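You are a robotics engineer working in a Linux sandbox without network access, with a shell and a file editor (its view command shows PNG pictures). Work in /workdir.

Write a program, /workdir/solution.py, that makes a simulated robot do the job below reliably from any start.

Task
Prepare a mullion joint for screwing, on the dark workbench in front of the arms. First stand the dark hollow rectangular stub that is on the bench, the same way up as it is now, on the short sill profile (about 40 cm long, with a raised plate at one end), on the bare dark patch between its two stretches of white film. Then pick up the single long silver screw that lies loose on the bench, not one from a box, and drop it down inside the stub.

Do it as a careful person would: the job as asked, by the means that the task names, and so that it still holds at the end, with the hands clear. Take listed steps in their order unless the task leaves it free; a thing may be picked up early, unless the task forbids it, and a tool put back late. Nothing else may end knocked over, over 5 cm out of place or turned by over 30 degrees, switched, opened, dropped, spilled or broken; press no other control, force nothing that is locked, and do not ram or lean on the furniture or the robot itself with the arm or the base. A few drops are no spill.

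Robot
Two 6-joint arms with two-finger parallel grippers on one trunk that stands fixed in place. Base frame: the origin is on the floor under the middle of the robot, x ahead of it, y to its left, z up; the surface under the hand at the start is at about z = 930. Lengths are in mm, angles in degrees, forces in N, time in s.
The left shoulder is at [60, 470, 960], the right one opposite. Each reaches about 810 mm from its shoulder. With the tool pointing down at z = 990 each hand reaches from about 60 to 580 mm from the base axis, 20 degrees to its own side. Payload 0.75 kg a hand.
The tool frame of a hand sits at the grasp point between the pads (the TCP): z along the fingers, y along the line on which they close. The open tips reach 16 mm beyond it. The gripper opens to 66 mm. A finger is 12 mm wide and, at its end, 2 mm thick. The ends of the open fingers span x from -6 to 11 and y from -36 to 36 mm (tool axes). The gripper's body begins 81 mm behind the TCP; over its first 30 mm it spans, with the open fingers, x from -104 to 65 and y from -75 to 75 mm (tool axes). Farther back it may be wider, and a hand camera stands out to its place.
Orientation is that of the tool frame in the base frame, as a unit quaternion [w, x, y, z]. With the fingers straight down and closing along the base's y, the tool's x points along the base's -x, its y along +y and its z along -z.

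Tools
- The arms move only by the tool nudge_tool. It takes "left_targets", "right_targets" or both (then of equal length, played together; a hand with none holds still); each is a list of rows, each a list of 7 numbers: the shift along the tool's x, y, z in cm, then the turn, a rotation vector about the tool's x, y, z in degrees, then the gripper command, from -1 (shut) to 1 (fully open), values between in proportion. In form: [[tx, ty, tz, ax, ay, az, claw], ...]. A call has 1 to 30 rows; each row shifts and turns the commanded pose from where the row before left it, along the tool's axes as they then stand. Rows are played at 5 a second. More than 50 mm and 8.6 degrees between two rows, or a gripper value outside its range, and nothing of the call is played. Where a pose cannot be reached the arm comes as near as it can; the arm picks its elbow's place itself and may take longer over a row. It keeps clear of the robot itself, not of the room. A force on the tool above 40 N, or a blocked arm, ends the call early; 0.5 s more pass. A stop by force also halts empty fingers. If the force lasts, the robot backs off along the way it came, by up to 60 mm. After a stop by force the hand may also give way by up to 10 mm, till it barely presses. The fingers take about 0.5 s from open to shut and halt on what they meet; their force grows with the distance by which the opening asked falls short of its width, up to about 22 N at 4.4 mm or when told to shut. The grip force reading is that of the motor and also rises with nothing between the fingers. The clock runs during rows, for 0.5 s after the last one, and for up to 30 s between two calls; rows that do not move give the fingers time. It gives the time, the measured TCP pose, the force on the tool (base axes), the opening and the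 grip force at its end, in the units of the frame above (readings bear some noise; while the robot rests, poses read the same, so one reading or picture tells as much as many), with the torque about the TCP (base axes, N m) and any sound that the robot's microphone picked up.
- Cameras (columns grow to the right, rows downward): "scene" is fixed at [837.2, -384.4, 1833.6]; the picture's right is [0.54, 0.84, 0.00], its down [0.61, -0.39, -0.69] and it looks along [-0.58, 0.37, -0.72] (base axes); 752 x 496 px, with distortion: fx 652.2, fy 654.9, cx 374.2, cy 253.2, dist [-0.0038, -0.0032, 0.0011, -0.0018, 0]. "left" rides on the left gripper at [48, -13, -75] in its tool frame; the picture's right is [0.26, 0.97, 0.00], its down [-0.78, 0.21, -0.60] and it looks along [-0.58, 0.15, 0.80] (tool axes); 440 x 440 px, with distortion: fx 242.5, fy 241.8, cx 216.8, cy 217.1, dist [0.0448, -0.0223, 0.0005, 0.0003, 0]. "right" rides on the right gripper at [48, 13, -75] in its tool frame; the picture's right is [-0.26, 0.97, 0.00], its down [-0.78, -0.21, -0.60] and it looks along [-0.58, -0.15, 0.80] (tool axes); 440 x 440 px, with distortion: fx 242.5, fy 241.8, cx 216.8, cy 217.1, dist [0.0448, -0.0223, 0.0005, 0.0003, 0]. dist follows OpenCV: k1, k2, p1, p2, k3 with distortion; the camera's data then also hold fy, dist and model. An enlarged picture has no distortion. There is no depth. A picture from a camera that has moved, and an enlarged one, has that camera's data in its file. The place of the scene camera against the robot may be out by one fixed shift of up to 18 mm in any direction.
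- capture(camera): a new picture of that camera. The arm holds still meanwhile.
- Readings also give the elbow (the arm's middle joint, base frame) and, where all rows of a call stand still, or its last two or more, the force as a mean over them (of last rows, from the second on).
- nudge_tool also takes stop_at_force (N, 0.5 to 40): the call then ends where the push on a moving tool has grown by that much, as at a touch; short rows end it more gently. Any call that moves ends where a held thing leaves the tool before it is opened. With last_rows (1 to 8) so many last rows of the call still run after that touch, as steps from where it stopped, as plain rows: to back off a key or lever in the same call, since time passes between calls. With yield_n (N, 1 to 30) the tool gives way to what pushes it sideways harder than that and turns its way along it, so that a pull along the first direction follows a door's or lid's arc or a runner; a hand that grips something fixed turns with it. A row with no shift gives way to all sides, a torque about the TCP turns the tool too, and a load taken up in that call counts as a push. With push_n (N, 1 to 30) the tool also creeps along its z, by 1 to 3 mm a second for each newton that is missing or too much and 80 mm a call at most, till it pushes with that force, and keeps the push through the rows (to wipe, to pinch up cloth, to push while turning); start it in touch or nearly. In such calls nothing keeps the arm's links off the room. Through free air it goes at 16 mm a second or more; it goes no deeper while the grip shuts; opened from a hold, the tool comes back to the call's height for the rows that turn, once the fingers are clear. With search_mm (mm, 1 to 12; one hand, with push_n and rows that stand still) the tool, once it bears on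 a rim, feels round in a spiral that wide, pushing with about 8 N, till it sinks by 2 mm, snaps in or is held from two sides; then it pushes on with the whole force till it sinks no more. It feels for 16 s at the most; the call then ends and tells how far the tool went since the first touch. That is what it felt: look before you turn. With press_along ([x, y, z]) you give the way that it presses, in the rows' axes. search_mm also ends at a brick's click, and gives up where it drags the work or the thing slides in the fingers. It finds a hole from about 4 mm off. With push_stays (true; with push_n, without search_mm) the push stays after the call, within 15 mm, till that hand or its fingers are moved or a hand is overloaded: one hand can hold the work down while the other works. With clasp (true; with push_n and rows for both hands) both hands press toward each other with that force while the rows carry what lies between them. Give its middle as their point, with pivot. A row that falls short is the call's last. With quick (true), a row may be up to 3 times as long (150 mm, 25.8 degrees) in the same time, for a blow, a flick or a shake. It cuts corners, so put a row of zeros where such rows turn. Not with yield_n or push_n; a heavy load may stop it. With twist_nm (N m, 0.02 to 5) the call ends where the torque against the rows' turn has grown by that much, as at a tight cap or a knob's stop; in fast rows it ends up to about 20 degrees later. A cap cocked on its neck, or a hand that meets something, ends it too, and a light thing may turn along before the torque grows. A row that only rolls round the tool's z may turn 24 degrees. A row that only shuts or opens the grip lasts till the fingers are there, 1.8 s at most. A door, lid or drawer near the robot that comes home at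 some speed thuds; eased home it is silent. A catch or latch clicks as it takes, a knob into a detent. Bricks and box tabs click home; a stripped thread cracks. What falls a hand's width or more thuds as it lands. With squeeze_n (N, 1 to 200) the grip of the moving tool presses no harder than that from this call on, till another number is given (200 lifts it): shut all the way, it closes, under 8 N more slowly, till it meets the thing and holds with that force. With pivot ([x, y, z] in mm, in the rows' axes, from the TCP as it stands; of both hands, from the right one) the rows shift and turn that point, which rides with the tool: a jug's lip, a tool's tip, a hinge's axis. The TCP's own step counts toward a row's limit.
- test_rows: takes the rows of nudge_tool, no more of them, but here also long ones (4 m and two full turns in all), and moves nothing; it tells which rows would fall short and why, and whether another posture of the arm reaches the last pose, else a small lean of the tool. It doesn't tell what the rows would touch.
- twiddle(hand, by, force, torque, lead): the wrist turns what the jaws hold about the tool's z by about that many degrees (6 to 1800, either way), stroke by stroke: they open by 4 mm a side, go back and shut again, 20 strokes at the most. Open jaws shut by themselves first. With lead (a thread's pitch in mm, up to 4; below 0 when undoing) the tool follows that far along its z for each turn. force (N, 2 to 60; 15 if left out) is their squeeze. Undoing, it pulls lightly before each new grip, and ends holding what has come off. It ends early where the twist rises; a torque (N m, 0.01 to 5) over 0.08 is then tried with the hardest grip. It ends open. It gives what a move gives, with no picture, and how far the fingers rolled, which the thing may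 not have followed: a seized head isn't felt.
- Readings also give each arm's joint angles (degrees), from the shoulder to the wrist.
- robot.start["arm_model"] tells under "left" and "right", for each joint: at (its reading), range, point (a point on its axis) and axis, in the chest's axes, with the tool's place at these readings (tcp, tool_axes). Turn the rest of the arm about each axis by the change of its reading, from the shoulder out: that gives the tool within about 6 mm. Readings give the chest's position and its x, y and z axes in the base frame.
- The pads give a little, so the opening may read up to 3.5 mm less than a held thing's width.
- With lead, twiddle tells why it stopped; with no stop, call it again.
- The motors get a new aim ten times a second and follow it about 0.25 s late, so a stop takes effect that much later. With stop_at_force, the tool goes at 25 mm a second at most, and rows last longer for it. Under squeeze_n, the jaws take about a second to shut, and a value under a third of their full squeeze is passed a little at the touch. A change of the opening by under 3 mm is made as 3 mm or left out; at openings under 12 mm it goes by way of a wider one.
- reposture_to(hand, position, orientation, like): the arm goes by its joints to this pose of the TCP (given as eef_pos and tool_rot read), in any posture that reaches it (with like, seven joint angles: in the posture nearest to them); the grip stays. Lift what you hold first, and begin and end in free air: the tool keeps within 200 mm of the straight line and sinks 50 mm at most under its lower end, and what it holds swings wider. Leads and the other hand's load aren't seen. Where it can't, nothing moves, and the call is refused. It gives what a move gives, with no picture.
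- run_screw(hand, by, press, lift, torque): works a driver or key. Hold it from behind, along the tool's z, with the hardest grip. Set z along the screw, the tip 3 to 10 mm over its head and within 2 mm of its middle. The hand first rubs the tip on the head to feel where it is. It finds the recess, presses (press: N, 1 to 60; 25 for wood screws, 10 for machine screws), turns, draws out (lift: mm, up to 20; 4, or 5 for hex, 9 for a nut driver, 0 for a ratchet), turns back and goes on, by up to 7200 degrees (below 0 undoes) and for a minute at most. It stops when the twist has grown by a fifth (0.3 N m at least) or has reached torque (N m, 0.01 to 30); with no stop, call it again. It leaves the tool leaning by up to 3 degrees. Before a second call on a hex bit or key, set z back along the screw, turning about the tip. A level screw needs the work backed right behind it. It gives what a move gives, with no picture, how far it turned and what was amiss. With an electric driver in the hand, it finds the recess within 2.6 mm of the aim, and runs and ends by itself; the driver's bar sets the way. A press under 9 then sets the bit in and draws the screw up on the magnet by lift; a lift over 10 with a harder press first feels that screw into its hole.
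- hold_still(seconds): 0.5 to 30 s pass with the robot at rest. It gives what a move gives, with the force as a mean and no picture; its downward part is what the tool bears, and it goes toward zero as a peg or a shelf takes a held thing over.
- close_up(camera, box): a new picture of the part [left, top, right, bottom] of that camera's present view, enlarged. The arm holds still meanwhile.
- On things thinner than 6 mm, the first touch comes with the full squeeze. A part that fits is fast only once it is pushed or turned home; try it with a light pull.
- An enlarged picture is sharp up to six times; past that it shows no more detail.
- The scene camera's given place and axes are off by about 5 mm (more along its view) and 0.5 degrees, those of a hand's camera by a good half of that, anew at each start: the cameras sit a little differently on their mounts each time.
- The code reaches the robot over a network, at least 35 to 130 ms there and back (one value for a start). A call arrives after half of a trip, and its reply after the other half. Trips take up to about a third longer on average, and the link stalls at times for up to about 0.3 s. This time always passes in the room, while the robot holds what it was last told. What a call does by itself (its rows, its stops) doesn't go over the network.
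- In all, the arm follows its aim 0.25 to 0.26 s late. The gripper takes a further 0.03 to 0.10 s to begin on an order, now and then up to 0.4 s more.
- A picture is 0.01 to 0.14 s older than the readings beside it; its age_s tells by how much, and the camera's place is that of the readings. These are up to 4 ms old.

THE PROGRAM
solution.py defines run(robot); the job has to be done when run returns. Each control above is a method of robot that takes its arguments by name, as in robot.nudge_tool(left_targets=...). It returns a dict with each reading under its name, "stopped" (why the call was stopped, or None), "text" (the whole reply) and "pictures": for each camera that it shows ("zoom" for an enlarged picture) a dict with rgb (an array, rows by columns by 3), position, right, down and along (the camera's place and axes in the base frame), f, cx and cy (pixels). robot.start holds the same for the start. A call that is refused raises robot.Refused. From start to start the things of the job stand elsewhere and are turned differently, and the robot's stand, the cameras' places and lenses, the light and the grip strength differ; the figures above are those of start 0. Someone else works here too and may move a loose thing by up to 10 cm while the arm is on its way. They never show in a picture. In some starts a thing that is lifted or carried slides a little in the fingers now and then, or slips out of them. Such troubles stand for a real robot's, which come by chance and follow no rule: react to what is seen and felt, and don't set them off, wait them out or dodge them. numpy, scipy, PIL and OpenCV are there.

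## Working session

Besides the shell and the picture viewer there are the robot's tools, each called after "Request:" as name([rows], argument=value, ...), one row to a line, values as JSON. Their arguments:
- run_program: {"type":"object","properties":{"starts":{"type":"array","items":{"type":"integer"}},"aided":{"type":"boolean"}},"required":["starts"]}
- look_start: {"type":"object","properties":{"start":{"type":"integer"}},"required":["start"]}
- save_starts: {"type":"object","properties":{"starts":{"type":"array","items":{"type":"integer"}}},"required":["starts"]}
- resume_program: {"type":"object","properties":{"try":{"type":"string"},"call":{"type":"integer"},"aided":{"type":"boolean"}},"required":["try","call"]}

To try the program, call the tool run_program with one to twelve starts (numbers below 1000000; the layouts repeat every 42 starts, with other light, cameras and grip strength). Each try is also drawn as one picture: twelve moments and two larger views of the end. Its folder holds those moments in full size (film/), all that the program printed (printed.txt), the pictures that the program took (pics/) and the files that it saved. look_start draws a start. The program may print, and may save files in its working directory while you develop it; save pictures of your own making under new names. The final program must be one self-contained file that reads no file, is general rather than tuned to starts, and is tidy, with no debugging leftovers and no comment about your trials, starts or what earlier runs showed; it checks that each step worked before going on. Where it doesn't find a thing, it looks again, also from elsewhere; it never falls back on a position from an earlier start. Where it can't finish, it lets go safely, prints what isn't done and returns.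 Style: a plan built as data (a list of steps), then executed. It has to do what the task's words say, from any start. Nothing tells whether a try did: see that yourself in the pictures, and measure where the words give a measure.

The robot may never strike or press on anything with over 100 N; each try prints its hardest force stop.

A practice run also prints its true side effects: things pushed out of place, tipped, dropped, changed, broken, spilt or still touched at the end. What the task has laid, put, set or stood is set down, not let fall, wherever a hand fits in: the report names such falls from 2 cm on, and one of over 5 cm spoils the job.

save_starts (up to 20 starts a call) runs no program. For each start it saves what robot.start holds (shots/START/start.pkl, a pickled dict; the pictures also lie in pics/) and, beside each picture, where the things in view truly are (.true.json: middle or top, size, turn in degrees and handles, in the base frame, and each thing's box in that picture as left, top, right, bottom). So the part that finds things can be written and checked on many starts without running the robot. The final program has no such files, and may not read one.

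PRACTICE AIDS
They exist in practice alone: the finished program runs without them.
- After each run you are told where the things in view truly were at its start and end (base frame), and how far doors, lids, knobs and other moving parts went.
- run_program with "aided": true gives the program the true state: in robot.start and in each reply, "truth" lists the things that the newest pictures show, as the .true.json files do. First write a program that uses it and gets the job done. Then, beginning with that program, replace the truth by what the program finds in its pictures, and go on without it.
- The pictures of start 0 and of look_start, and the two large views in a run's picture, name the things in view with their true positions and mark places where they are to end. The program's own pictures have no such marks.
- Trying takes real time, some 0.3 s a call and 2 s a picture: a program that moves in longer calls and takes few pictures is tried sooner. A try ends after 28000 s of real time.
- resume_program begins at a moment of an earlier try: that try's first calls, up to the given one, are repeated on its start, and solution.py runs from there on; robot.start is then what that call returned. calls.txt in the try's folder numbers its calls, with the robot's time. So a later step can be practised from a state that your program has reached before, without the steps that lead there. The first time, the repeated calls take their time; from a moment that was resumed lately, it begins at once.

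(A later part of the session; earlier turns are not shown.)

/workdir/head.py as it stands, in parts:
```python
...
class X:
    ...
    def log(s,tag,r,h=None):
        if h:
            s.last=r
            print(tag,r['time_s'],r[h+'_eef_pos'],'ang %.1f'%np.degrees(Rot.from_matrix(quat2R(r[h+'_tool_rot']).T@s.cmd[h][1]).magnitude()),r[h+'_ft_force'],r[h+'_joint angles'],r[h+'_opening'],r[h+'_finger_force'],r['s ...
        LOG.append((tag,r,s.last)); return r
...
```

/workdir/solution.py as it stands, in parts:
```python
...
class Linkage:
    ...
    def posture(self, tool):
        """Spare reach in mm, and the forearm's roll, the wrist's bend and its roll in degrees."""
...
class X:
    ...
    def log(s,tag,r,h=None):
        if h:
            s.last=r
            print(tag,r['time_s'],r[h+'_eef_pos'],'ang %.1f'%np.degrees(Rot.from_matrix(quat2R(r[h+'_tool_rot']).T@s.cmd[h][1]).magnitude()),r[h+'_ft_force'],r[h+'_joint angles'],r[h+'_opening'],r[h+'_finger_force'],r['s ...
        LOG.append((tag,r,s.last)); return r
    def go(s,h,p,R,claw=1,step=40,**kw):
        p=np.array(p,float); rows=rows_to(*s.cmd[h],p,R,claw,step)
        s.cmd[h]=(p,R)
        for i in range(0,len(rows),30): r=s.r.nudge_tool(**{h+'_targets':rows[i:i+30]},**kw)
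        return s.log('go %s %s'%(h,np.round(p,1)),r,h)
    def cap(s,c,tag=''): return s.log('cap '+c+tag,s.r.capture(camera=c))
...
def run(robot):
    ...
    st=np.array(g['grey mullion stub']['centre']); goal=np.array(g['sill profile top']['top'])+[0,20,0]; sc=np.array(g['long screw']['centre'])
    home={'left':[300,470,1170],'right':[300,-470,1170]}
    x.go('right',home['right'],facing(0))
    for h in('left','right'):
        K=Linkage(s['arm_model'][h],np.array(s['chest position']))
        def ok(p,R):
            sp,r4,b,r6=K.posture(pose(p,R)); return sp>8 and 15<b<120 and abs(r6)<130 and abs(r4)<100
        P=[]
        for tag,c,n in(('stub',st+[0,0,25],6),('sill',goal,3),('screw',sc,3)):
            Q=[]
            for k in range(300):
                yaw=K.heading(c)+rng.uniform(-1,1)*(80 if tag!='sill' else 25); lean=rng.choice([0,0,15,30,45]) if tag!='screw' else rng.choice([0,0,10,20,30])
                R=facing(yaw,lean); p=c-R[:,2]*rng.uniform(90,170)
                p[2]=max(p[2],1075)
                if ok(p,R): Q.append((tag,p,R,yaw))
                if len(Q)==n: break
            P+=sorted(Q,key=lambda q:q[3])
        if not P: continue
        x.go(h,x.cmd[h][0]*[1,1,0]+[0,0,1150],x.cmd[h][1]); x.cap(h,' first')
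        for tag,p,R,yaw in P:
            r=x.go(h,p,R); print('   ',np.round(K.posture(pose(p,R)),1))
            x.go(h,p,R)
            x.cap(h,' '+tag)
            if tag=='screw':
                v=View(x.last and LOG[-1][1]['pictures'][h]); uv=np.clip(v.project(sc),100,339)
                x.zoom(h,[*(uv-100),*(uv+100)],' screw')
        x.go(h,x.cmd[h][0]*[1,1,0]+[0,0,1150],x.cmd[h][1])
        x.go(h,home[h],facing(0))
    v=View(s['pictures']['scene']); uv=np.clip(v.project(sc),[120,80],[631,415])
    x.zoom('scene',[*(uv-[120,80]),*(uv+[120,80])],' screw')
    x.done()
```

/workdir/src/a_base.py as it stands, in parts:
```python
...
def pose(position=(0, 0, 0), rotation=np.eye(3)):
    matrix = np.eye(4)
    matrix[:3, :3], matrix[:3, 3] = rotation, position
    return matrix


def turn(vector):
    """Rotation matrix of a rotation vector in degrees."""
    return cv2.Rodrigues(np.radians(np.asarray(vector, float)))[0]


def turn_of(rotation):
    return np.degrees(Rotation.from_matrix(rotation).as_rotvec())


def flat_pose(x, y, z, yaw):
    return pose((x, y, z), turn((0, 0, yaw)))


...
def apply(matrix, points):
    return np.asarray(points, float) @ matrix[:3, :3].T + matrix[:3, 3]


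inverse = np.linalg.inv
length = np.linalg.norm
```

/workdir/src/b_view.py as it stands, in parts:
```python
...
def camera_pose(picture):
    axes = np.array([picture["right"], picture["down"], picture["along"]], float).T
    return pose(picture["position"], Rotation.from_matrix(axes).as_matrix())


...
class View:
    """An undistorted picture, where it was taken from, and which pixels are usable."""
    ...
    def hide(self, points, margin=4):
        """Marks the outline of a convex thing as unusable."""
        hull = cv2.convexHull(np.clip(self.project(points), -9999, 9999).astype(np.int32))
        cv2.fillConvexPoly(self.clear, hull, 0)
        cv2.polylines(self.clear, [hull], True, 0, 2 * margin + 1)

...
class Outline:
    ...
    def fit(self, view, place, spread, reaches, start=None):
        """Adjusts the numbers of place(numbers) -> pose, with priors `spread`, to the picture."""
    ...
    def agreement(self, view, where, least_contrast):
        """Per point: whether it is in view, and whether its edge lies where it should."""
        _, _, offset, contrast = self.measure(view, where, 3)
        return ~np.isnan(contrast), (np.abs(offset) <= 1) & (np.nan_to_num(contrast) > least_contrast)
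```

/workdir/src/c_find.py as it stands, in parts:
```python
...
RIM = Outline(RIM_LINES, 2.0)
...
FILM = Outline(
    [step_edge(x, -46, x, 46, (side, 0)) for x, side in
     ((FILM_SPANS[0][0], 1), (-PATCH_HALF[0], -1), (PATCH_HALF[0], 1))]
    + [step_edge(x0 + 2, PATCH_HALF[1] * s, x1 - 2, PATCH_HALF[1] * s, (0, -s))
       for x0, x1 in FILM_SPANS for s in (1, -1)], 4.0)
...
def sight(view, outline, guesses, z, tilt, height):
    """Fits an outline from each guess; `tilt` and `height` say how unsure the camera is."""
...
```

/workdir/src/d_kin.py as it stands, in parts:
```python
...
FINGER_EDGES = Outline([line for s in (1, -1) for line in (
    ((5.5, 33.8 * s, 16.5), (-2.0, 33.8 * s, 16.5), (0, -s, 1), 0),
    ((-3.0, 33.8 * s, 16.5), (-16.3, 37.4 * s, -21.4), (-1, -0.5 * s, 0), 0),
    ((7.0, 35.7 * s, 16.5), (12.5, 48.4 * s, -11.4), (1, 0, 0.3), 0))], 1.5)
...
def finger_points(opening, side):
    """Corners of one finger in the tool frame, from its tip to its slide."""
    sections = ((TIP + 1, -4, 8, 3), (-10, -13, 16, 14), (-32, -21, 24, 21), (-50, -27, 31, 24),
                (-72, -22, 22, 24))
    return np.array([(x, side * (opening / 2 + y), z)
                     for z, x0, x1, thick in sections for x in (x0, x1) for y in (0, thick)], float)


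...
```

Request:
run_program(starts=[4], aided=true)

```text
start 4: the program ran to its end; ended at 73 s after 76 calls; force stops 0; side effects: none; picture: runs/006_start4/film.png
truly, at the start (base frame, mm): grey mullion stub middle [352.0, -36.0, 955.0], turned -42.0 degrees; sill profile top top [550.0, 40.0, 975.0], turned 180.0 degrees; long screw middle [432.0, -136.0, 934.0], turned -57.0 degrees; grey mullion stub bore top [349.0, -33.0, 930.0], turned -42.0 degrees; front sill screw middle [550.0, -150.0, 964.0], turned 180.0 degrees; rear sill screw middle [550.0, -210.0, 964.0], turned 180.0 degrees; sill end channel middle [548.0, 153.0, 959.0], slid to 9.0 (shut 0.0, open 20.0); short sill profile middle [550.0, -50.0, 952.0], turned 180.0 degrees; grey air screwdriver spindle middle [585.0, -269.0, 951.0], turned to 0.0 degrees (shut 0.0, open 360.0); grey air screwdriver direction switch middle [560.0, -390.0, 953.0], slid to 0.0 (shut 0.0, open 12.0); grey air screwdriver middle [673.0, -359.0, 947.0], turned 90.0 degrees; grey air screwdriver trigger middle [624.0, -357.0, 950.0], slid to -0.0 (shut 0.0, open 6.0); second connector far cheek middle [630.0, 281.0, 947.0], slid to 3.2 (shut 0.0, open 3.0); second connector screw middle [630.0, 300.0, 959.0], turned to 1800.0 degrees (shut 0.0, open 1800.0)
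truly, at the end (base frame, mm): grey mullion stub middle [352.0, -36.0, 955.0], turned -42.0 degrees; sill profile top top [550.0, 40.0, 975.0], turned 180.0 degrees; long screw middle [432.0, -136.0, 934.0], turned -57.0 degrees; scrap tin middle [560.0, -530.0, 960.0], turned 180.0 degrees; grey air screwdriver direction switch middle [560.0, -390.0, 953.0], slid to 0.0 (shut 0.0, open 12.0); aluminium scrap middle [560.0, -530.0, 939.0], turned -90.0 degrees; aluminium scrap middle [560.0, -549.0, 939.0], turned -90.0 degrees; hand screwdriver middle [645.0, 449.0, 945.0], turned -12.0 degrees; grey air screwdriver middle [673.0, -359.0, 947.0], turned 90.0 degrees; black-topped battery middle [574.0, -674.0, 953.0], turned -95.0 degrees; grey air screwdriver trigger middle [624.0, -357.0, 950.0], slid to -0.0 (shut 0.0, open 6.0); grey air screwdriver spindle middle [585.0, -269.0, 951.0], turned to 0.0 degrees (shut 0.0, open 360.0); rear sill screw middle [550.0, -210.0, 964.0], turned 180.0 degrees; second connector near cheek middle [630.0, 318.0, 947.0], slid to 3.2 (shut 0.0, open 3.0); second connector screw middle [630.0, 300.0, 959.0], turned to 1800.0 degrees (shut 0.0, open 1800.0); mullion connector middle [630.0, 300.0, 945.0], turned 180.0 degrees
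truly, parts that move: sill end channel slides from 0 (shut) to 20 (open) mm: 9 at the start, 9 to 9 on the way, 9 at the end; grey air screwdriver spindle turns from 0 (shut) to 360 (open) degrees: 0 at the start, 0 to 0 on the way, 0 at the end; grey air screwdriver direction switch slides from 0 (shut) to 12 (open) mm: 0 at the start, 0 to 0 on the way, 0 at the end; grey air screwdriver trigger slides from 0 (shut) to 6 (open) mm: -0 at the start, -0 to -0 on the way, -0 at the end; second connector far cheek slides from 0 (shut) to 3 (open) mm: 3.2 at the start, 3.2 to 3.2 on the way, 3.2 at the end; second connector screw turns from 0 (shut) to 1800 (open) degrees: 1800 at the start, 1800 to 1800 on the way, 1800 at the end; second connector near cheek slides from 0 (shut) to 3 (open) mm: 3.2 at the start, 3.2 to 3.2 on the way, 3.2 at the end
2.5, 1075.9] ang 0.5 [-18.1, -10.8, -7.4] [32.7, 25.9, 0.0, 61.5, 44.8, 93.1, -88.8] 65.9 0.0 None
    [ 56.5  45.1  93.1 -89.4]
go right [ 390.   -91.5 1075. ] 48.5 [388.6, -92.3, 1076.1] ang 0.4 [-18.7, -11.6, -8.2] [32.7, 26.1, 0.0, 61.0, 44.8, 93.4, -88.9] 65.9 0.0 None
go right [ 505.9   10.4 1075. ] 51.2 [505.1, 7.8, 1074.7] ang 0.5 [-17.7, -20.7, -9.8] [46.5, 33.5, 0.0, 48.9, 2.1, 53.0, -2.6] 65.9 0.2 None
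    [31.5  1.4 52.7 -2. ]
go right [ 505.9   10.4 1075. ] 52.0 [505.9, 7.4, 1075.2] ang 0.3 [-18.5, -19.6, -10.4] [46.5, 33.6, 0.0, 48.7, 1.7, 53.0, -2.3] 65.9 0.1 None
go right [ 496.   -46.9 1094.8] 53.2 [502.2, -42.4, 1077.8] ang 1.3 [18.8, 14.9, 5.2] [38.7, 26.6, 0.0, 59.4, 20.7, 54.9, -30.2] 65.9 0.1 None
    [ 55.6  21.2  54.7 -30.6]
go right [ 496.   -46.9 1094.8] 54.0 [500.1, -42.8, 1076.6] ang 1.6 [19.7, 17.3, 6.8] [38.6, 26.5, 0.0, 59.9, 21.0, 55.0, -30.5] 65.9 0.1 None
go right [5.258e+02 8.000e-01 1.075e+03] 55.1 [526.4, -0.4, 1073.6] ang 0.6 [-22.5, -18.0, -10.9] [39.5, 41.7, 0.0, 34.6, 21.5, 64.6, -30.6] 65.9 0.2 None
    [ 13.3  21.9  63.8 -30.9]
go right [5.258e+02 8.000e-01 1.075e+03] 55.9 [527.1, 0.4, 1073.7] ang 0.4 [-24.7, -20.8, -11.9] [39.5, 42.0, 0.0, 33.9, 21.5, 64.8, -30.6] 65.9 0.1 None
go right [ 364.5  -90.5 1075. ] 59.3 [363.9, -92.9, 1077.0] ang 0.8 [-10.5, -21.5, -10.1] [63.1, 27.3, 0.0, 53.0, -30.8, 101.9, 90.5] 65.9 0.1 None
    [ 39.  -30.5 101.8  91.2]
go right [ 364.5  -90.5 1075. ] 60.1 [363.4, -93.1, 1077.3] ang 0.6 [-10.2, -21.5, -10.1] [63.1, 27.4, 0.0, 52.9, -30.8, 102.1, 90.6] 65.9 0.1 None
go right [ 410.5 -124.3 1075. ] 61.7 [409.0, -124.3, 1068.9] ang 0.8 [-11.1, -11.3, -10.7] [48.8, 27.8, 0.0, 49.2, -10.3, 101.3, 75.1] 65.9 0.0 None
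    [ 31.  -10.  101.8  74.8]
go right [ 410.5 -124.3 1075. ] 62.5 [409.2, -124.6, 1071.2] ang 0.7 [-11.5, -13.5, -11.6] [48.7, 27.8, 0.0, 48.7, -10.1, 101.7, 74.7] 65.9 0.1 None
go right [ 432. -136. 1075.] 67.1 [431.4, -135.9, 1076.7] ang 0.2 [-22.1, -19.0, -14.8] [42.0, 34.1, 0.0, 36.1, -0.1, 109.9, -74.7] 65.9 0.2 None
    [ 15.3  -0.  109.1 -74.6]
go right [ 432. -136. 1075.] 68.0 [431.5, -135.9, 1076.6] ang 0.3 [-23.3, -18.5, -14.0] [42.0, 34.3, 0.0, 35.8, -0.1, 110.1, -74.8] 65.9 0.0 None
go right [ 432. -136. 1150.] 69.3 [430.6, -136.9, 1103.1] ang 0.2 [-6.3, -5.2, -2.1] [41.9, 43.1, 0.0, 13.6, 0.0, 123.5, -74.8] 65.9 0.2 None
go right [ 300. -470. 1170.] 73.0 [303.6, -470.2, 1119.6] ang 1.1 [11.0, -0.6, 7.4] [-0.7, -20.7, 0.0, 99.7, 0.7, 101.1, -1.5] 65.9 0.0 None
```

```bash
cd /workdir; cat > dev.py <<'E'
import glob
exec(''.join(open(f).read() for f in sorted(glob.glob('src/[a-d]_*.py'))))
import pickle,json,time
np.set_printoptions(suppress=True,precision=1,linewidth=200)
def quat2R(q): return Rotation.from_quat([q[1],q[2],q[3],q[0]]).as_matrix()
def reading(r,h): return pose(r[h+'_eef_pos'],quat2R(r[h+'_tool_rot']))
def fk(m,q,chest=(0,0,960)):
    T=np.eye(4); fr=[]
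    for p,a,q0,qq in zip(m['point'],m['axis'],m['at'],q):
        p=np.array(p); a=np.array(a); fr.append((apply(T,p)+chest,T[:3,:3]@a))
        T=T@pose(p,turn(a*(qq-q0)))@pose(-p)
    return pose(chest)@T@pose(m['tcp'],Rotation.from_matrix(np.array(m['tool_axes']).T).as_matrix()),fr
def ik(m,T,q):
    q=np.array(q,float)
    for i in range(30):
        F,fr=fk(m,q); e=np.r_[T[:3,3]-F[:3,3],turn_of(T[:3,:3]@F[:3,:3].T)]
        J=np.array([np.r_[np.cross(a,F[:3,3]-p)*np.pi/180,a] for p,a in fr]).T
        q+=np.linalg.solve(J.T@J+1e-4*np.eye(7),J.T@e)
    return q,e
def save(f,im): cv2.imwrite(f,np.clip(im,0,255).astype(np.uint8)[...,::-1] if im.ndim==3 else np.clip(im,0,255).astype(np.uint8))
E
cat > t2.py <<'E'
from dev import *
import sys
L=pickle.load(open(sys.argv[1]+'/log.pkl','rb')); s=L[0][1]
g={t['name']:t for t in s['truth']}
st=g['grey mullion stub']; S=flat_pose(*st['centre'][:2],980,st['yaw']); si=g['sill profile top']['top']; P=flat_pose(si[0],si[1]+21.5,975,90)
for h in('left','right'):
    mount=inverse(reading(s,h))@camera_pose(s['pictures'][h]); C=[(t,r['pictures'][h],l) for t,r,l in L if t.startswith('cap '+h)]
    sh=[]
    for t,p,l in C:
        v=View(p,mount); v.gray=40*np.log(np.maximum(v.gray,0)+10)
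        sh.append(FINGER_EDGES.fit(v,lambda n:pose(-n),[4,4,4],[24,20,16,12,8,5,3,2,2]))
    print(h,'mount shift',np.median(sh,0),np.std(sh,0)); mount=pose(np.median(sh,0))@mount
    for t,p,l in C:
        T=reading(l,h); v=View(p,T@mount)
        for sg in(1,-1): v.hide(apply(T,finger_points(l[h+'_opening'],sg)))
        out=''
        for W,O,gs in((S,RIM,stub_guesses),(P,FILM,sill_guesses)):
            x,y,z=W[:3,3]; r=90 if O is RIM else 400
            a=sight(v,O,gs(v,(x-r,y-r,x+r,y+r),z),z,4,10)
            if a is None or a.seen.mean()<.4 or a.share<.7: out+=' | %-62s'%('-' if a is None else '(%.2f %.2f)'%(a.seen.mean(),a.share)); continue
            true=W@inverse(a.pose)@a.correction@T
            out+=' | %.2f %.2f dp %-20s dr %-18s'%(a.seen.mean(),a.share,true[:3,3]-T[:3,3],turn_of(true[:3,:3]@T[:3,:3].T))
        print('%-6s'%t.split()[-1],'%-32s'%np.round(np.array(l[h+'_joint angles'])[[0,1,3,4,5,6]]).astype(int).tolist(),out)
E
python3 t2.py runs/006_start4
```

```text
left mount shift [-2.5  1.   2.5] [0.8 0.9 2. ]
first  [60, 19, 48, 0, 115, 60]          | (0.23 1.00)                                                    | (1.00 0.39)                                                   
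stub   [40, 22, 68, 43, 75, -74]         | 1.00 1.00 dp [ -2.4  -0.8 -15. ]  dr [ 4.  -2.3 -4.2]   | (0.67 0.37)                                                   
stub   [46, 12, 85, 36, 55, -56]         | 1.00 0.99 dp [ -1.7  -1.9 -14.4]  dr [ 4.3 -2.6 -4.4]   | (0.62 0.29)                                                   
stub   [61, 36, 33, -3, 96, 10]          | 1.00 1.00 dp [ 7.1  5.6 -6.7]     dr [ 4.5 -2.5 -1. ]   | 0.61 0.96 dp [ 7.7 34.3 -0.6]     dr [ 2.8 -1.3 -3.4]  
stub   [71, 6, 92, -29, 47, 44]          | 1.00 0.99 dp [12.6  0.5 -3.4]     dr [ 4.6 -4.1 -1.5]   | 0.80 0.99 dp [11.8  4.4 -0.1]     dr [ 4.8 -3.7 -1.8]  
stub   [82, 17, 75, -43, 73, 74]         | 0.99 1.00 dp [14.   2.1  3.6]     dr [ 4.  -4.4 -0.4]   | 0.78 0.78 dp [  73.4 -126.   -10.9] dr [ 3.6 -3.9 -1.4]  
stub   [85, 30, 53, -45, 90, 80]         | 1.00 1.00 dp [11.9  4.7  5.1]     dr [ 3.8 -3.6  0.3]   | 0.76 0.83 dp [-356.   196.    -6.6] dr [  1.5  -2.2 -14.1]
sill   [33, 33, 44, 16, 78, -32]         | -                                                              | 0.56 0.95 dp [  2.2   3.2 -10.6]  dr [ 5.3 -0.8 -2.6]  
sill   [44, 29, 53, -9, 72, 19]          | -                                                              | (0.30 1.00)                                                   
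sill   [45, 30, 49, -11, 74, 23]         | -                                                              | (0.31 1.00)                                                   
right mount shift [ 0.6  0.3 -1.8] [1.  1.  2.6]
first  [-1, -19, 93, 1, 107, 0]          | -                                                              | (0.23 0.66)                                                   
stub   [85, 31, 50, -46, 103, 90]        | 1.00 1.00 dp [-0.1  5.1 -1.2]     dr [-2.2 -1.8  3.9]   | 0.81 1.00 dp [-3.5  7.5  3.5]     dr [-1.9 -1.5  3.8]  
stub   [64, 24, 40, -11, 104, 40]        | 1.00 1.00 dp [ 1.5  6.2 -4.6]     dr [-1.1 -2.4  3.6]   | 0.64 1.00 dp [-1.3  7.  -0.6]     dr [-0.8 -2.6  3.4]  
stub   [52, 20, 53, 7, 94, -26]          | 1.00 1.00 dp [ 0.8  6.6 -5.1]     dr [-0.9 -2.9  3.5]   | (0.57 0.47)                                                   
stub   [32, 7, 91, 44, 70, -79]          | 1.00 0.98 dp [-0.7  5.8 -7.6]     dr [-1.  -3.8  2.8]   | -                                                             
stub   [34, 8, 87, 44, 70, -77]          | 1.00 0.99 dp [-0.8  5.4 -7.2]     dr [-1.  -3.8  2.8]   | (0.25 0.91)                                                   
stub   [33, 26, 61, 45, 93, -89]         | 1.00 0.99 dp [-2.1  6.3 -8.6]     dr [-0.1 -3.3  2.5]   | -                                                             
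sill   [46, 34, 49, 2, 53, -2]           | -                                                              | (0.32 0.99)                                                   
sill   [39, 26, 60, 21, 55, -30]         | -                                                              | (0.40 0.95)                                                   
sill   [40, 42, 34, 22, 65, -31]         | -                                                              | (0.29 1.00)                                                   
screw  [63, 27, 53, -31, 102, 91]        | (0.35 1.00)                                                    | 0.70 0.87 dp [373.6 -80.5  -0.3]  dr [  -2.6    3.1 -176.1]
screw  [49, 28, 49, -10, 102, 75]        | (0.32 0.53)                                                    | (0.64 0.58)                                                   
screw  [42, 34, 36, 0, 110, -75]         | 1.00 0.99 dp [-0.1  6.7 -5.2]     dr [-0.9 -1.5  3.7]   | (0.41 0.45)                                                   
```

```bash
cd /workdir; python3 - <<'E'
s=open('solution.py').read()
s=s.replace("        x.go(h,x.cmd[h][0]*[1,1,0]+[0,0,1150],x.cmd[h][1])\n        x.go(h,home","        x.go(h,home").replace("x.go(h,x.cmd[h][0]*[1,1,0]+[0,0,1150],x.cmd[h][1]); x.cap(h,' first')","")
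s=s.replace("r=x.go(h,p,R); print('   ',np.round(K.posture(pose(p,R)),1))","r=x.go(h,p,R)").replace("            print(tag,r['time_s']","            if r['stopped']: print(tag,r['time_s']")
s=s.replace("p=c-R[:,2]*rng.uniform(90,170)\n","p=c-R[:,2]*rng.uniform(90,170)+(tag=='sill')*R[:,0]*rng.uniform(-30,0)\n").replace("st+[0,0,25],6","st+[0,0,25],8")
open('solution.py','w').write(s)
E
```

```text
(no output)
```

Request:
run_program(starts=[14,27,35,6,29], aided=true)

```text
start 14: the program ran to its end; ended at 67 s after 73 calls; force stops 0; side effects: none; picture: runs/007_start14/film.png
truly, at the start (base frame, mm): grey mullion stub middle [331.0, -11.0, 955.0], turned -109.0 degrees; sill profile top top [600.0, 90.0, 975.0], turned 180.0 degrees; long screw middle [480.0, -97.0, 934.0], turned 106.0 degrees; grey mullion stub bore top [332.0, -7.0, 930.0], turned -109.0 degrees; front sill screw middle [600.0, -100.0, 964.0], turned 180.0 degrees; rear sill screw middle [600.0, -160.0, 964.0], turned 180.0 degrees; sill end channel middle [598.0, 204.0, 959.0], slid to 9.0 (shut 0.0, open 20.0); short sill profile middle [600.0, 0.0, 952.0], turned 180.0 degrees; grey air screwdriver spindle middle [635.0, -219.0, 951.0], turned to 0.0 degrees (shut 0.0, open 360.0)
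truly, at the end (base frame, mm): grey mullion stub middle [331.0, -11.0, 955.0], turned -109.0 degrees; sill profile top top [600.0, 90.0, 975.0], turned 180.0 degrees; long screw middle [480.0, -97.0, 934.0], turned 106.0 degrees; grey mullion stub bore top [332.0, -7.0, 930.0], turned -109.0 degrees; scrap tin middle [610.0, -480.0, 960.0], turned -180.0 degrees; grey air screwdriver direction switch middle [610.0, -340.0, 953.0], slid to 0.0 (shut 0.0, open 12.0); black-topped battery middle [625.0, -623.0, 953.0], turned -95.0 degrees; grey air screwdriver middle [723.0, -309.0, 947.0], turned 90.0 degrees
truly, parts that move: sill end channel slides from 0 (shut) to 20 (open) mm: 9 at the start, 9 to 9 on the way, 9 at the end; grey air screwdriver spindle turns from 0 (shut) to 360 (open) degrees: 0 at the start, 0 to 0 on the way, 0 at the end; grey air screwdriver direction switch slides from 0 (shut) to 12 (open) mm: 0 at the start, 0 to 0 on the way, 0 at the end; second connector far cheek slides from 0 (shut) to 3 (open) mm: 3.2 at the start, 3.2 to 3.2 on the way, 3.2 at the end; grey air screwdriver trigger slides from 0 (shut) to 6 (open) mm: -0 at the start, -0 to -0 on the way, -0 at the end

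start 27: the program ran to its end; ended at 74 s after 82 calls; force stops 0; side effects: none; picture: runs/007_start27/film.png
truly, at the start (base frame, mm): grey mullion stub middle [335.0, 3.0, 955.0], turned -132.0 degrees; sill profile top top [550.0, 40.0, 975.0], turned 180.0 degrees; long screw middle [445.0, -141.0, 934.0], turned 33.0 degrees; grey mullion stub bore top [338.0, 6.0, 930.0], turned -132.0 degrees; front sill screw middle [550.0, -150.0, 964.0], turned 180.0 degrees; sill end channel middle [548.0, 153.0, 959.0], slid to 9.0 (shut 0.0, open 20.0); rear sill screw middle [550.0, -210.0, 964.0], turned 180.0 degrees; short sill profile middle [550.0, -50.0, 952.0], turned 180.0 degrees; grey air screwdriver spindle middle [585.0, -269.0, 951.0], turned to 0.0 degrees (shut 0.0, open 360.0)
truly, at the end (base frame, mm): grey mullion stub middle [335.0, 3.0, 955.0], turned -132.0 degrees; sill profile top top [550.0, 40.0, 975.0], turned 180.0 degrees; long screw middle [445.0, -141.0, 934.0], turned 33.0 degrees; scrap tin middle [560.0, -530.0, 960.0], turned 180.0 degrees; grey air screwdriver direction switch middle [560.0, -390.0, 953.0], slid to 0.0 (shut 0.0, open 12.0); hand screwdriver middle [645.0, 449.0, 945.0], turned -12.0 degrees; grey air screwdriver middle [673.0, -359.0, 947.0], turned 90.0 degrees; black-topped battery middle [574.0, -674.0, 953.0], turned -95.0 degrees; grey air screwdriver trigger middle [624.0, -357.0, 950.0], slid to -0.0 (shut 0.0, open 6.0); rear sill screw middle [550.0, -210.0, 964.0], turned 180.0 degrees; second connector near cheek middle [630.0, 318.0, 947.0], slid to 3.2 (shut 0.0, open 3.0); second connector screw middle [630.0, 300.0, 959.0], turned to 1800.0 degrees (shut 0.0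, open 1800.0); mullion connector middle [630.0, 300.0, 945.0], turned 180.0 degrees; second connector far cheek middle [630.0, 281.0, 947.0], slid to 3.2 (shut 0.0, open 3.0)
truly, parts that move: sill end channel slides from 0 (shut) to 20 (open) mm: 9 at the start, 9 to 9 on the way, 9 at the end; grey air screwdriver spindle turns from 0 (shut) to 360 (open) degrees: 0 at the start, 0 to 0 on the way, 0 at the end; grey air screwdriver trigger slides from 0 (shut) to 6 (open) mm: -0 at the start, -0 to -0 on the way, -0 at the end; second connector far cheek slides from 0 (shut) to 3 (open) mm: 3.2 at the start, 3.2 to 3.2 on the way, 3.2 at the end; second connector screw turns from 0 (shut) to 1800 (open) degrees: 1800 at the start, 1800 to 1800 on the way, 1800 at the end; second connector near cheek slides from 0 (shut) to 3 (open) mm: 3.2 at the start, 3.2 to 3.2 on the way, 3.2 at the end; grey air screwdriver direction switch slides from 0 (shut) to 12 (open) mm: 0 at the start, 0 to 0 on the way, 0 at the end; spray bottle trigger turns from 0 (shut) to 20 (open) degrees: -0 at the start, -0 to -0 on the way, -0 at the end

start 35: the program ran to its end; ended at 60 s after 73 calls; force stops 0; side effects: none; picture: runs/007_start35/film.png
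truly, at the start (base frame, mm): grey mullion stub middle [439.0, 11.0, 955.0], turned 40.0 degrees; sill profile top top [650.0, 40.0, 975.0], turned 180.0 degrees; long screw middle [519.0, -131.0, 934.0], turned -81.0 degrees; grey mullion stub bore top [436.0, 8.0, 930.0], turned 40.0 degrees; front sill screw middle [650.0, -150.0, 964.0], turned 180.0 degrees; sill end channel middle [648.0, 154.0, 959.0], slid to 9.0 (shut 0.0, open 20.0); short sill profile middle [650.0, -50.0, 952.0], turned 180.0 degrees; rear sill screw middle [650.0, -210.0, 964.0], turned 180.0 degrees
truly, at the end (base frame, mm): grey mullion stub middle [439.0, 11.0, 955.0], turned 40.0 degrees; sill profile top top [650.0, 40.0, 975.0], turned 180.0 degrees; long screw middle [519.0, -131.0, 934.0], turned -81.0 degrees; grey mullion stub bore top [436.0, 8.0, 930.0], turned 40.0 degrees; scrap tin middle [660.0, -530.0, 960.0], turned -180.0 degrees; grey air screwdriver direction switch middle [660.0, -390.0, 953.0], slid to 0.0 (shut 0.0, open 12.0); aluminium scrap middle [660.0, -549.0, 939.0], turned -90.0 degrees
truly, parts that move: sill end channel slides from 0 (shut) to 20 (open) mm: 9 at the start, 9 to 9 on the way, 9 at the end; grey air screwdriver direction switch slides from 0 (shut) to 12 (open) mm: 0 at the start, 0 to 0 on the way, 0 at the end; second connector far cheek slides from 0 (shut) to 3 (open) mm: 3.2 at the start, 3.2 to 3.2 on the way, 3.2 at the end; grey air screwdriver spindle turns from 0 (shut) to 360 (open) degrees: 0 at the start, 0 to 0 on the way, 0 at the end; grey air screwdriver trigger slides from 0 (shut) to 6 (open) mm: -0 at the start, -0 to -0 on the way, -0 at the end

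start 6: the program ran to its end; ended at 70 s after 85 calls; force stops 0; side effects: none; picture: runs/007_start6/film.png
truly, at the start (base frame, mm): grey mullion stub middle [409.0, 99.0, 955.0], turned -29.0 degrees; sill profile top top [550.0, 190.0, 975.0], turned 180.0 degrees; long screw middle [413.0, -20.0, 934.0], turned 82.0 degrees; grey mullion stub bore top [406.0, 101.0, 930.0], turned -29.0 degrees; scrap tin middle [560.0, -380.0, 960.0], turned -180.0 degrees; black-topped battery middle [575.0, -523.0, 953.0], turned -95.0 degrees; sill end channel middle [548.0, 304.0, 959.0], slid to 9.0 (shut 0.0, open 20.0); aluminium scrap middle [560.0, -399.0, 939.0], turned -90.0 degrees; aluminium scrap middle [560.0, -380.0, 939.0], turned -90.0 degrees; short sill profile middle [550.0, 100.0, 952.0], turned 180.0 degrees; aluminium scrap middle [560.0, -361.0, 939.0], turned -90.0 degrees; front sill screw middle [550.0, 0.0, 964.0], turned 180.0 degrees; grey air screwdriver direction switch middle [560.0, -240.0, 953.0], slid to 0.0 (shut 0.0, open 12.0); rear sill screw middle [550.0, -60.0, 964.0], turned 180.0 degrees
truly, at the end (base frame, mm): grey mullion stub middle [409.0, 99.0, 955.0], turned -29.0 degrees; sill profile top top [550.0, 190.0, 975.0], turned 180.0 degrees; long screw middle [413.0, -20.0, 934.0], turned 82.0 degrees; grey mullion stub bore top [406.0, 101.0, 930.0], turned -29.0 degrees; scrap tin middle [560.0, -380.0, 960.0], turned -180.0 degrees; black-topped battery middle [575.0, -523.0, 953.0], turned -95.0 degrees; aluminium scrap middle [560.0, -399.0, 939.0], turned -90.0 degrees; aluminium scrap middle [560.0, -380.0, 939.0], turned -90.0 degrees; aluminium scrap middle [560.0, -361.0, 939.0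], turned -90.0 degrees; sill end channel middle [548.0, 304.0, 959.0], slid to 9.0 (shut 0.0, open 20.0); grey air screwdriver direction switch middle [560.0, -240.0, 953.0], slid to 0.0 (shut 0.0, open 12.0)
truly, parts that move: sill end channel slides from 0 (shut) to 20 (open) mm: 9 at the start, 9 to 9 on the way, 9 at the end; grey air screwdriver direction switch slides from 0 (shut) to 12 (open) mm: 0 at the start, 0 to 0 on the way, 0 at the end; second connector far cheek slides from 0 (shut) to 3 (open) mm: 3.2 at the start, 3.2 to 3.2 on the way, 3.2 at the end; grey air screwdriver spindle turns from 0 (shut) to 360 (open) degrees: 0 at the start, 0 to 0 on the way, 0 at the end; second connector screw turns from 0 (shut) to 1800 (open) degrees: 1800 at the start, 1800 to 1800 on the way, 1800 at the end; grey air screwdriver trigger slides from 0 (shut) to 6 (open) mm: -0 at the start, -0 to -0 on the way, -0 at the end

start 29: the program ran to its end; ended at 62 s after 73 calls; force stops 0; side effects: none; picture: runs/007_start29/film.png
truly, at the start (base frame, mm): grey mullion stub middle [434.0, -45.0, 955.0], turned 1.0 degrees; sill profile top top [650.0, -60.0, 975.0], turned 180.0 degrees; long screw middle [536.0, -239.0, 934.0], turned 84.0 degrees; front sill screw middle [650.0, -250.0, 964.0], turned 180.0 degrees; short sill profile middle [650.0, -150.0, 952.0], turned 180.0 degrees; rear sill screw middle [650.0, -310.0, 964.0], turned 180.0 degrees
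truly, at the end (base frame, mm): grey mullion stub middle [434.0, -45.0, 955.0], turned 1.0 degrees; sill profile top top [650.0, -60.0, 975.0], turned 180.0 degrees; long screw middle [536.0, -239.0, 934.0], turned 84.0 degrees; grey air screwdriver direction switch middle [660.0, -490.0, 953.0], slid to 0.0 (shut 0.0, open 12.0); rear sill screw middle [650.0, -310.0, 964.0], turned 180.0 degrees; scrap tin middle [660.0, -630.0, 960.0], turned -180.0 degrees; grey air screwdriver spindle middle [685.0, -369.0, 951.0], turned to 0.0 degrees (shut 0.0, open 360.0)
truly, parts that move: grey air screwdriver direction switch slides from 0 (shut) to 12 (open) mm: 0 at the start, 0 to 0 on the way, 0 at the end; grey air screwdriver spindle turns from 0 (shut) to 360 (open) degrees: 0 at the start, 0 to 0 on the way, 0 at the end; sill end channel slides from 0 (shut) to 20 (open) mm: 9 at the start, 9 to 9 on the way, 9 at the end; second connector far cheek slides from 0 (shut) to 3 (open) mm: 3.2 at the start, 3.2 to 3.2 on the way, 3.2 at the end; second connector screw turns from 0 (shut) to 1800 (open) degrees: 1800 at the start, 1800 to 1800 on the way, 1800 at the end; second connector near cheek slides from 0 (shut) to 3 (open) mm: 3.2 at the start, 3.2 to 3.2 on the way, 3.2 at the end; spray bottle trigger turns from 0 (shut) to 20 (open) degrees: -0 at the start, -0 to -0 on the way, -0 at the end; grey air screwdriver trigger slides from 0 (shut) to 6 (open) mm: -0 at the start, -0 to -0 on the way, -0 at the end
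```

```bash
cd /workdir; cat > t3.py <<'E'
from dev import *
D=[]
for run in ['runs/006_start4']+sorted(glob.glob('runs/007_*')):
  L=pickle.load(open(run+'/log.pkl','rb')); s=L[0][1]
  g={t['name']:t for t in s['truth']}
  st=g['grey mullion stub']; S=flat_pose(*st['centre'][:2],980,st['yaw']); si=g['sill profile top']['top']; P=flat_pose(si[0],si[1]+21.5,975,90)
  for h in('left','right'):
    mount=inverse(reading(s,h))@camera_pose(s['pictures'][h]); C=[(t,r['pictures'][h],l) for t,r,l in L if t.startswith('cap '+h)]
    if not C: continue
    sh=[]
    for t,p,l in C:
        v=View(p,mount); v.gray=40*np.log(np.maximum(v.gray,0)+10)
        n=FINGER_EDGES.fit(v,lambda n:pose(-n),[4,4,4],[24,20,16,12,8,5,3,2,2]); sh.append(np.r_[n,FINGER_EDGES.agreement(v,pose(-n),6)[1].mean()])
    sh=np.array(sh); good=sh[sh[:,3]>.85,:3]
    print(run,h,'mount',np.median(good,0),np.std(good,0),len(good),len(sh)); mount=pose(np.median(good,0))@mount
    obs=[]
    for t,p,l in C:
        T=reading(l,h); v=View(p,T@mount)
        for sg in(1,-1): v.hide(apply(T,finger_points(l[h+'_opening'],sg)))
        for W,O,gs in((S,RIM,stub_guesses),(P,FILM,sill_guesses)):
            x,y,z=W[:3,3]; r=90 if O is RIM else 400
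            G=gs(v,(x-r,y-r,x+r,y+r),z) if O is RIM else [(x+a,y+b,90) for a in(-20,0,20) for b in(-20,0,20)]
            a=sight(v,O,G,z,4,10)
            if a is None or a.seen.mean()<(.7 if O is RIM else .4) or a.share<.9: continue
            true=W@inverse(a.pose)@a.correction@T
            if length(true[:3,3]-T[:3,3])>50: continue
            obs.append(dict(kind='stub' if O is RIM else 'sill',q=np.array(l[h+'_joint angles']),T=T,true=true,W=W,seen=a.seen.copy(),F=l[h+'_ft_force'],pic=p,l=l,mount=mount,rel=inverse(a.pose)@a.correction@v.pose))
    D.append(dict(run=run,h=h,m=s['arm_model'][h],obs=obs))
pickle.dump(D,open('obs.pkl','wb'))
print([(len([o for o in d['obs'] if o['kind']=='stub']),len(d['obs'])) for d in D])
E
python3 t3.py; cat > t4.py <<'E'
from dev import *
from scipy.optimize import least_squares
D=pickle.load(open('obs.pkl','rb'))
np.set_printoptions(precision=2)
J=[0,1,3,4,5,6]
for d in D:
    for o in d['obs']:
        F,fr=fk(d['m'],o['q']); o['fr']=fr; o['F0']=F
        masses=[(0.8,0.6*fr[3][0]+.4*fr[1][0],1),(0.7,.5*fr[3][0]+.5*fr[5][0],3),(0.8,.5*fr[5][0]+.5*F[:3,3],6)]
        o['tau']=np.array([sum(np.cross((c-fr[j][0])/1000,[0,0,-9.81*m])@fr[j][1] for m,c,k in masses if k>=j) for j in range(7)])
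def resid(d,dl,k,w,bl):
    out=[]
    for o in d['obs']:
        if o['kind']!='stub': continue
        dq=np.zeros(7); dq[J]=dl; dq+=k*o['tau']+bl*np.tanh(o['tau']*20)
        T=fk(d['m'],o['q']+dq)[0]@inverse(o['F0'])@o['T']
        Wc=o['W']@flat_pose(*w); Tt=Wc@inverse(o['W'])@o['true']
        out.append(np.r_[T[:3,3]-Tt[:3,3],3*turn_of(T[:3,:3]@Tt[:3,:3].T)])
    return np.array(out)
for mode in('offsets','sag'):
  print(mode)
  for d in D:
    if len(d['obs'])<4: continue
    def f(x):
        k=np.zeros(7); k[[1,3,4,5]]=x[10:14]*(mode=='sag')
        return np.r_[resid(d,x[:6],k,x[6:10],0).ravel(),x[:6]/5,x[6:10]/[.5,.5,2,.3],x[10:]/[1,1,3,3]]
    r=least_squares(f,np.zeros(14)); x=r.x; e=r.fun[:-14].reshape(-1,6)
    print(d['run'][-8:],d['h'][0],len(e),'off',x[:6],'z',round(x[8],1),'k',x[10:],'rms',np.sqrt((e**2).mean(0))/[1,1,1,3,3,3])
E
python3 t4.py
```

```text
runs/006_start4 left mount [-2.5  1.   2.5] [0.  0.  0.1] 7 10
runs/006_start4 right mount [ 0.7  0.3 -1.9] [0.1 0.  0.2] 8 13
runs/007_start14 left mount [-5.9  2.3 -2. ] [0.  0.  0.1] 6 11
runs/007_start14 right mount [ 1.1  0.6 -6.1] [0.  0.  0.1] 3 11
runs/007_start27 left mount [ 2.3 -0.2 -5.3] [0.  0.  0.1] 5 11
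runs/007_start27 right mount [-0.7  0.1 -0.9] [0.  0.  0.1] 4 14
runs/007_start29 left mount [-2.5  1.8 -2.2] [0.  0.  0.2] 4 8
runs/007_start29 right mount [-3.9  1.6  1.3] [0. 0. 0.] 5 14
runs/007_start35 left mount [ 1.7 -1.  -1.5] [0.  0.1 0.2] 4 11
runs/007_start35 right mount [-4.8 -2.4 -1.8] [0.  0.  0.1] 3 11
runs/007_start6 left mount [-1.9 -5.2 -3.8] [0.  0.  0.2] 8 14
runs/007_start6 right mount [ 2.9  1.2 -4.7] [0.1 0.  0.1] 4 11
[(6, 9), (7, 12), (7, 14), (5, 10), (8, 15), (8, 14), (8, 14), (8, 15), (8, 19), (6, 9), (8, 17), (6, 13)]
offsets
6_start4 l 6 off [ 0.43  1.57 -1.88 -4.06  3.21 -2.16] z 1.5 k [0. 0. 0. 0.] rms [3.74 2.67 1.11 0.11 0.14 0.25]
6_start4 r 7 off [ 1.09  0.42 -0.11 -1.85 -0.98 -3.32] z 2.1 k [0. 0. 0. 0.] rms [1.6  1.37 0.82 0.09 0.26 0.11]
_start14 l 7 off [-0.71  0.71 -0.85  0.84  1.18  1.42] z 3.3 k [0. 0. 0. 0.] rms [1.62 1.42 0.25 0.12 0.18 0.14]
_start14 r 5 off [-0.59  0.73 -0.27 -1.16  1.16 -2.26] z -0.2 k [0. 0. 0. 0.] rms [2.26 1.46 2.11 0.34 0.4  0.33]
_start27 l 8 off [ 0.45  0.28 -0.35 -0.04 -0.65  1.24] z 4.1 k [0. 0. 0. 0.] rms [1.84 1.32 0.35 0.17 0.2  0.16]
_start27 r 8 off [-0.4   0.04 -0.15  0.94  0.33  0.94] z 3.7 k [0. 0. 0. 0.] rms [1.17 1.21 0.23 0.18 0.12 0.2 ]
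_start29 l 8 off [-0.16  0.36 -0.92  0.6   0.2   3.27] z 3.8 k [0. 0. 0. 0.] rms [1.31 1.25 0.33 0.11 0.18 0.17]
_start29 r 8 off [ 0.83  0.57 -0.86 -2.22 -0.19 -2.14] z 5.2 k [0. 0. 0. 0.] rms [1.23 1.67 0.49 0.12 0.23 0.12]
_start35 l 8 off [ 0.48  1.53 -1.37 -3.05  1.81  1.12] z 1.2 k [0. 0. 0. 0.] rms [1.56 1.62 1.   0.11 0.09 0.25]
_start35 r 6 off [ 2.67  1.47 -1.25 -6.52 -1.09  0.56] z 3.6 k [0. 0. 0. 0.] rms [1.39 1.33 0.35 0.09 0.21 0.1 ]
7_start6 l 8 off [ 0.34 -0.4   0.38  0.09 -1.56 -2.16] z 4.7 k [0. 0. 0. 0.] rms [1.11 1.38 0.88 0.13 0.2  0.13]
7_start6 r 6 off [ 1.95  1.01 -1.29 -4.47 -1.36  1.59] z 1.0 k [0. 0. 0. 0.] rms [1.8  1.   0.78 0.39 0.15 0.25]
sag
6_start4 l 6 off [ 0.4   2.5  -2.99 -3.89  3.15 -2.26] z 1.8 k [-0.11  0.3  -1.88 -0.62] rms [2.51 1.81 0.59 0.46 0.56 0.19]
6_start4 r 7 off [ 1.14  0.54  2.84 -2.01 -1.11 -3.27] z 2.0 k [-0.03 -0.8  -0.82 -1.36] rms [1.1  0.93 0.71 0.23 0.18 0.08]
_start14 l 7 off [-0.71  1.14 -0.54  0.9   1.09  1.43] z 2.9 k [-0.07 -0.04 -1.25 -0.49] rms [1.06 1.03 0.34 0.16 0.36 0.08]
_start14 r 5 off [-0.77  2.1  -1.39 -0.52  0.97 -2.73] z 0.8 k [-0.21  0.21 -1.87  1.2 ] rms [0.98 0.99 1.06 0.49 0.47 0.3 ]
_start27 l 8 off [ 0.47  0.68  1.91 -0.21 -0.88  1.29] z 3.6 k [-0.08 -0.56 -1.17 -0.35] rms [1.19 0.8  0.32 0.18 0.41 0.13]
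_start27 r 8 off [-0.4   0.33  0.5   0.97  0.36  0.92] z 3.5 k [-0.05 -0.15 -0.66 -0.62] rms [0.87 0.96 0.18 0.26 0.26 0.12]
_start29 l 8 off [-0.16  0.99 -0.24  0.52  0.34  3.26] z 2.9 k [-0.09 -0.11 -0.92 -1.23] rms [0.79 0.95 0.21 0.08 0.34 0.15]
_start29 r 8 off [ 0.82  0.93  0.14 -2.11 -0.28 -2.08] z 4.6 k [-0.05 -0.22 -1.5  -0.56] rms [0.61 1.08 0.51 0.19 0.32 0.16]
_start35 l 8 off [ 0.39  2.27 -1.97 -2.64  1.6   0.8 ] z 1.3 k [-0.11  0.14 -1.29  0.33] rms [1.03 1.23 0.39 0.36 0.2  0.19]
_start35 r 6 off [ 2.67  1.67 -1.35 -6.57 -1.07  0.69] z 2.7 k [-0.04  0.11 -1.93 -0.86] rms [0.74 0.83 0.46 0.16 0.27 0.08]
7_start6 l 8 off [ 0.34  0.21  3.93  0.02 -1.76 -2.12] z 4.2 k [-0.11 -0.95 -0.87 -0.16] rms [0.53 0.9  0.68 0.19 0.24 0.13]
7_start6 r 6 off [ 2.01  0.46 -3.36 -4.56 -0.74  1.77] z 0.4 k [ 0.07  0.61 -0.18 -2.1 ] rms [1.78 1.13 0.59 0.29 0.13 0.2 ]
```

```bash
cd /workdir; cat > t5.py <<'E'
src=open('t4.py').read(); exec(src[:src.index('def resid')])
def resid(d,dl,w,G,kind='stub'):
    out=[]
    for o in d['obs']:
        if o['kind']!=kind: continue
        dq=np.zeros(7); dq[J]=dl; dq[[1,3,4,5]]+=G[4:8]*o['tau'][[1,3,4,5]]
        T=fk(d['m'],o['q']+dq)[0]@inverse(o['F0'])@o['T']@pose(G[:3])@o['mount']
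        rel=o['rel'].copy(); rel[:3,3]*=1+G[3]/100
        Tt=o['W']@flat_pose(*w)@rel
        out.append(np.r_[T[:3,3]-Tt[:3,3],3*turn_of(T[:3,:3]@Tt[:3,:3].T)])
    return np.array(out).reshape(-1,6)
def jac(f,x):
    r=f(x); return r,np.array([(f(x+.01*e)-r)/.01 for e in np.eye(len(x))]).T
for name,pg in(('nosag',[5,5,5,3,1e-3,1e-3,1e-3,1e-3]),('sag',[5,5,5,3,1,1,3,3])):
  G=np.zeros(8); X=np.zeros((len(D),10)); pg=np.array(pg)
  for it in range(3):
    n=8+10*len(D); H=np.zeros((n,n)); b=np.zeros(n); H[:8,:8]=np.diag(pg**-2.); b[:8]=G/pg**2; E=[]
    for i,d in enumerate(D):
        r,Jm=jac(lambda x:np.r_[resid(d,x[8:14],x[14:],x[:8]).ravel(),x[8:14]/5,x[14:]/[.4,.4,.2,.3]],np.r_[G,X[i]])
        ix=np.r_[:8,8+10*i:18+10*i]; H[np.ix_(ix,ix)]+=Jm.T@Jm; b[ix]+=Jm.T@r; E.append(r[:-10].reshape(-1,6))
    dx=-np.linalg.solve(H,b); G+=dx[:8]; X+=dx[8:].reshape(-1,10)
  print(name,'G',G,'rms',np.sqrt((np.vstack(E)**2).mean(0))/[1,1,1,3,3,3]); print(' mean',X.mean(0),'\n std',X.std(0))
for i,d in enumerate(D):
    print(X[i,:6],np.sqrt((E[i]**2).mean(0))/[1,1,1,3,3,3])
    for e in resid(d,X[i,:6],np.zeros(4),G*[1,1,1,0,1,1,1,1],'sill')[:3]: print('      sill',e/[1,1,1,3,3,3])
E
python3 t5.py
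```

```text
nosag G [ 0.03 -0.25  1.14  1.84 -0.    0.   -0.    0.  ] rms [0.88 0.84 0.79 0.17 0.18 0.17]
 mean [ 0.58  0.22 -0.11 -1.76 -0.12 -0.17  0.    0.04 -0.   -0.01] 
 std [1.   0.52 0.6  2.36 1.46 2.01 0.34 0.18 0.04 0.42]
sag G [ 0.11 -0.27  0.96  1.88 -0.01  0.22 -0.13 -0.17] rms [0.89 0.84 0.75 0.18 0.18 0.17]
 mean [ 0.58  0.3  -0.94 -1.76 -0.06 -0.17  0.02  0.05 -0.   -0.01] 
 std [1.   0.52 0.61 2.35 1.45 2.02 0.34 0.18 0.04 0.42]
[ 0.48  1.28 -2.31 -4.08  3.   -2.14] [1.67 1.72 0.91 0.12 0.1  0.12]
      sill [-1.23 -6.63 -2.92  0.27 -0.44  0.72]
      sill [-3.82 -2.54 -0.97 -0.13 -0.52  0.59]
      sill [-1.06  5.05 -0.64 -0.07 -0.03  0.39]
[ 1.07  0.33 -0.84 -1.99 -0.95 -3.34] [0.73 0.83 1.01 0.12 0.17 0.13]
      sill [ 1.19 -1.01 -1.15 -0.14 -0.13 -0.09]
      sill [ 1.7  -2.29  0.31 -0.23  0.21  0.2 ]
      sill [ 3.84 -0.75 -2.07  0.03  0.53  0.67]
[-0.68  0.31 -0.99  0.87  0.9   1.39] [0.4  0.61 0.29 0.08 0.18 0.06]
      sill [ 0.64 -4.47 -1.45 -0.11 -0.05 -0.07]
      sill [-2.19 -5.24  0.27 -0.03  0.14  0.25]
      sill [ 7.55  2.5  -3.44 -0.37 -0.12 -1.11]
[-0.51  0.39 -1.28 -0.93  1.52 -2.52] [0.82 0.97 1.47 0.37 0.42 0.38]
      sill [-25.09 -17.67  -1.4    0.63  -0.76   1.48]
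      sill [ 1.22  2.12 -3.98  0.09 -0.23 -1.34]
      sill [-1.43  1.03 -1.26 -0.09 -0.15 -0.94]
[ 0.34 -0.03 -0.5   0.04 -0.98  1.1 ] [0.53 0.38 0.81 0.12 0.22 0.06]
      sill [ 2.82 -9.83 -1.95  0.29  0.12 -0.3 ]
      sill [-1.   -2.1   3.31  0.2   0.67 -0.27]
      sill [ 1.97 -2.58 -0.75 -0.04  0.04 -0.51]
[-0.34 -0.32 -0.3   0.97 -0.05  0.91] [0.5  0.32 0.19 0.15 0.13 0.05]
      sill [-0.44 -1.42  0.96  0.04  0.08 -0.06]
      sill [-1.2  -1.25  0.96  0.01  0.06 -0.13]
      sill [ 0.09 -0.16 -1.26 -0.03 -0.11 -0.16]
[-0.22 -0.16 -0.66  0.6  -0.33  3.18] [0.31 0.32 0.32 0.07 0.16 0.14]
      sill [-0.55 -0.73  1.41  0.1  -0.05 -0.29]
      sill [ 5.78 17.76  0.06 -0.74  0.31 -1.78]
      sill [ 9.79 22.66 -1.03 -1.08  0.44 -2.54]
[ 0.99  0.21 -0.68 -2.37 -0.72 -1.95] [0.52 0.37 0.63 0.14 0.18 0.23]
      sill [-0.03 -1.74  5.27  0.24  0.37  0.46]
      sill [-0.68 -4.62  2.64  0.01  0.25  1.12]
      sill [ 5.96  0.39 -2.26 -0.04 -0.01  0.83]
[ 0.57  1.01 -1.66 -2.97  1.7   1.07] [0.46 0.96 0.7  0.17 0.11 0.18]
      sill [-0.31  2.28 -0.25 -0.31 -0.18 -0.3 ]
      sill [ -1.82 -14.77  -3.38   0.18  -0.83   0.74]
      sill [-1.21  0.75  1.02  0.02  0.1  -0.15]
[ 2.81  0.85 -0.98 -6.73 -1.51  0.82] [0.63 0.34 0.41 0.09 0.14 0.13]
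      sill [ 4.49 -4.06 -1.36  0.45  0.23  0.97]
      sill [ 2.9  -1.2  -0.11  0.06  0.3   0.45]
      sill [ 6.04  0.39 -4.35 -0.06 -0.06  0.36]
[ 0.31 -0.58  0.11  0.01 -1.85 -2.19] [1.   0.76 0.86 0.13 0.14 0.13]
      sill [ 2.11 -5.16  0.26  0.01 -0.23 -0.43]
      sill [ 2.22 -2.9   0.25  0.12  0.03 -0.44]
      sill [ 1.97 -2.37  0.19  0.15 -0.04 -0.49]
[ 2.1   0.34 -1.24 -4.48 -1.48  1.62] [1.93 1.46 0.85 0.38 0.15 0.28]
      sill [ 2.81 -3.2  -0.9  -0.11 -0.16  1.06]
      sill [ 4.87  0.97 -1.76 -0.48 -0.11  0.95]
      sill [ 1.9  -0.02 -0.34 -0.54  0.01  0.77]
```

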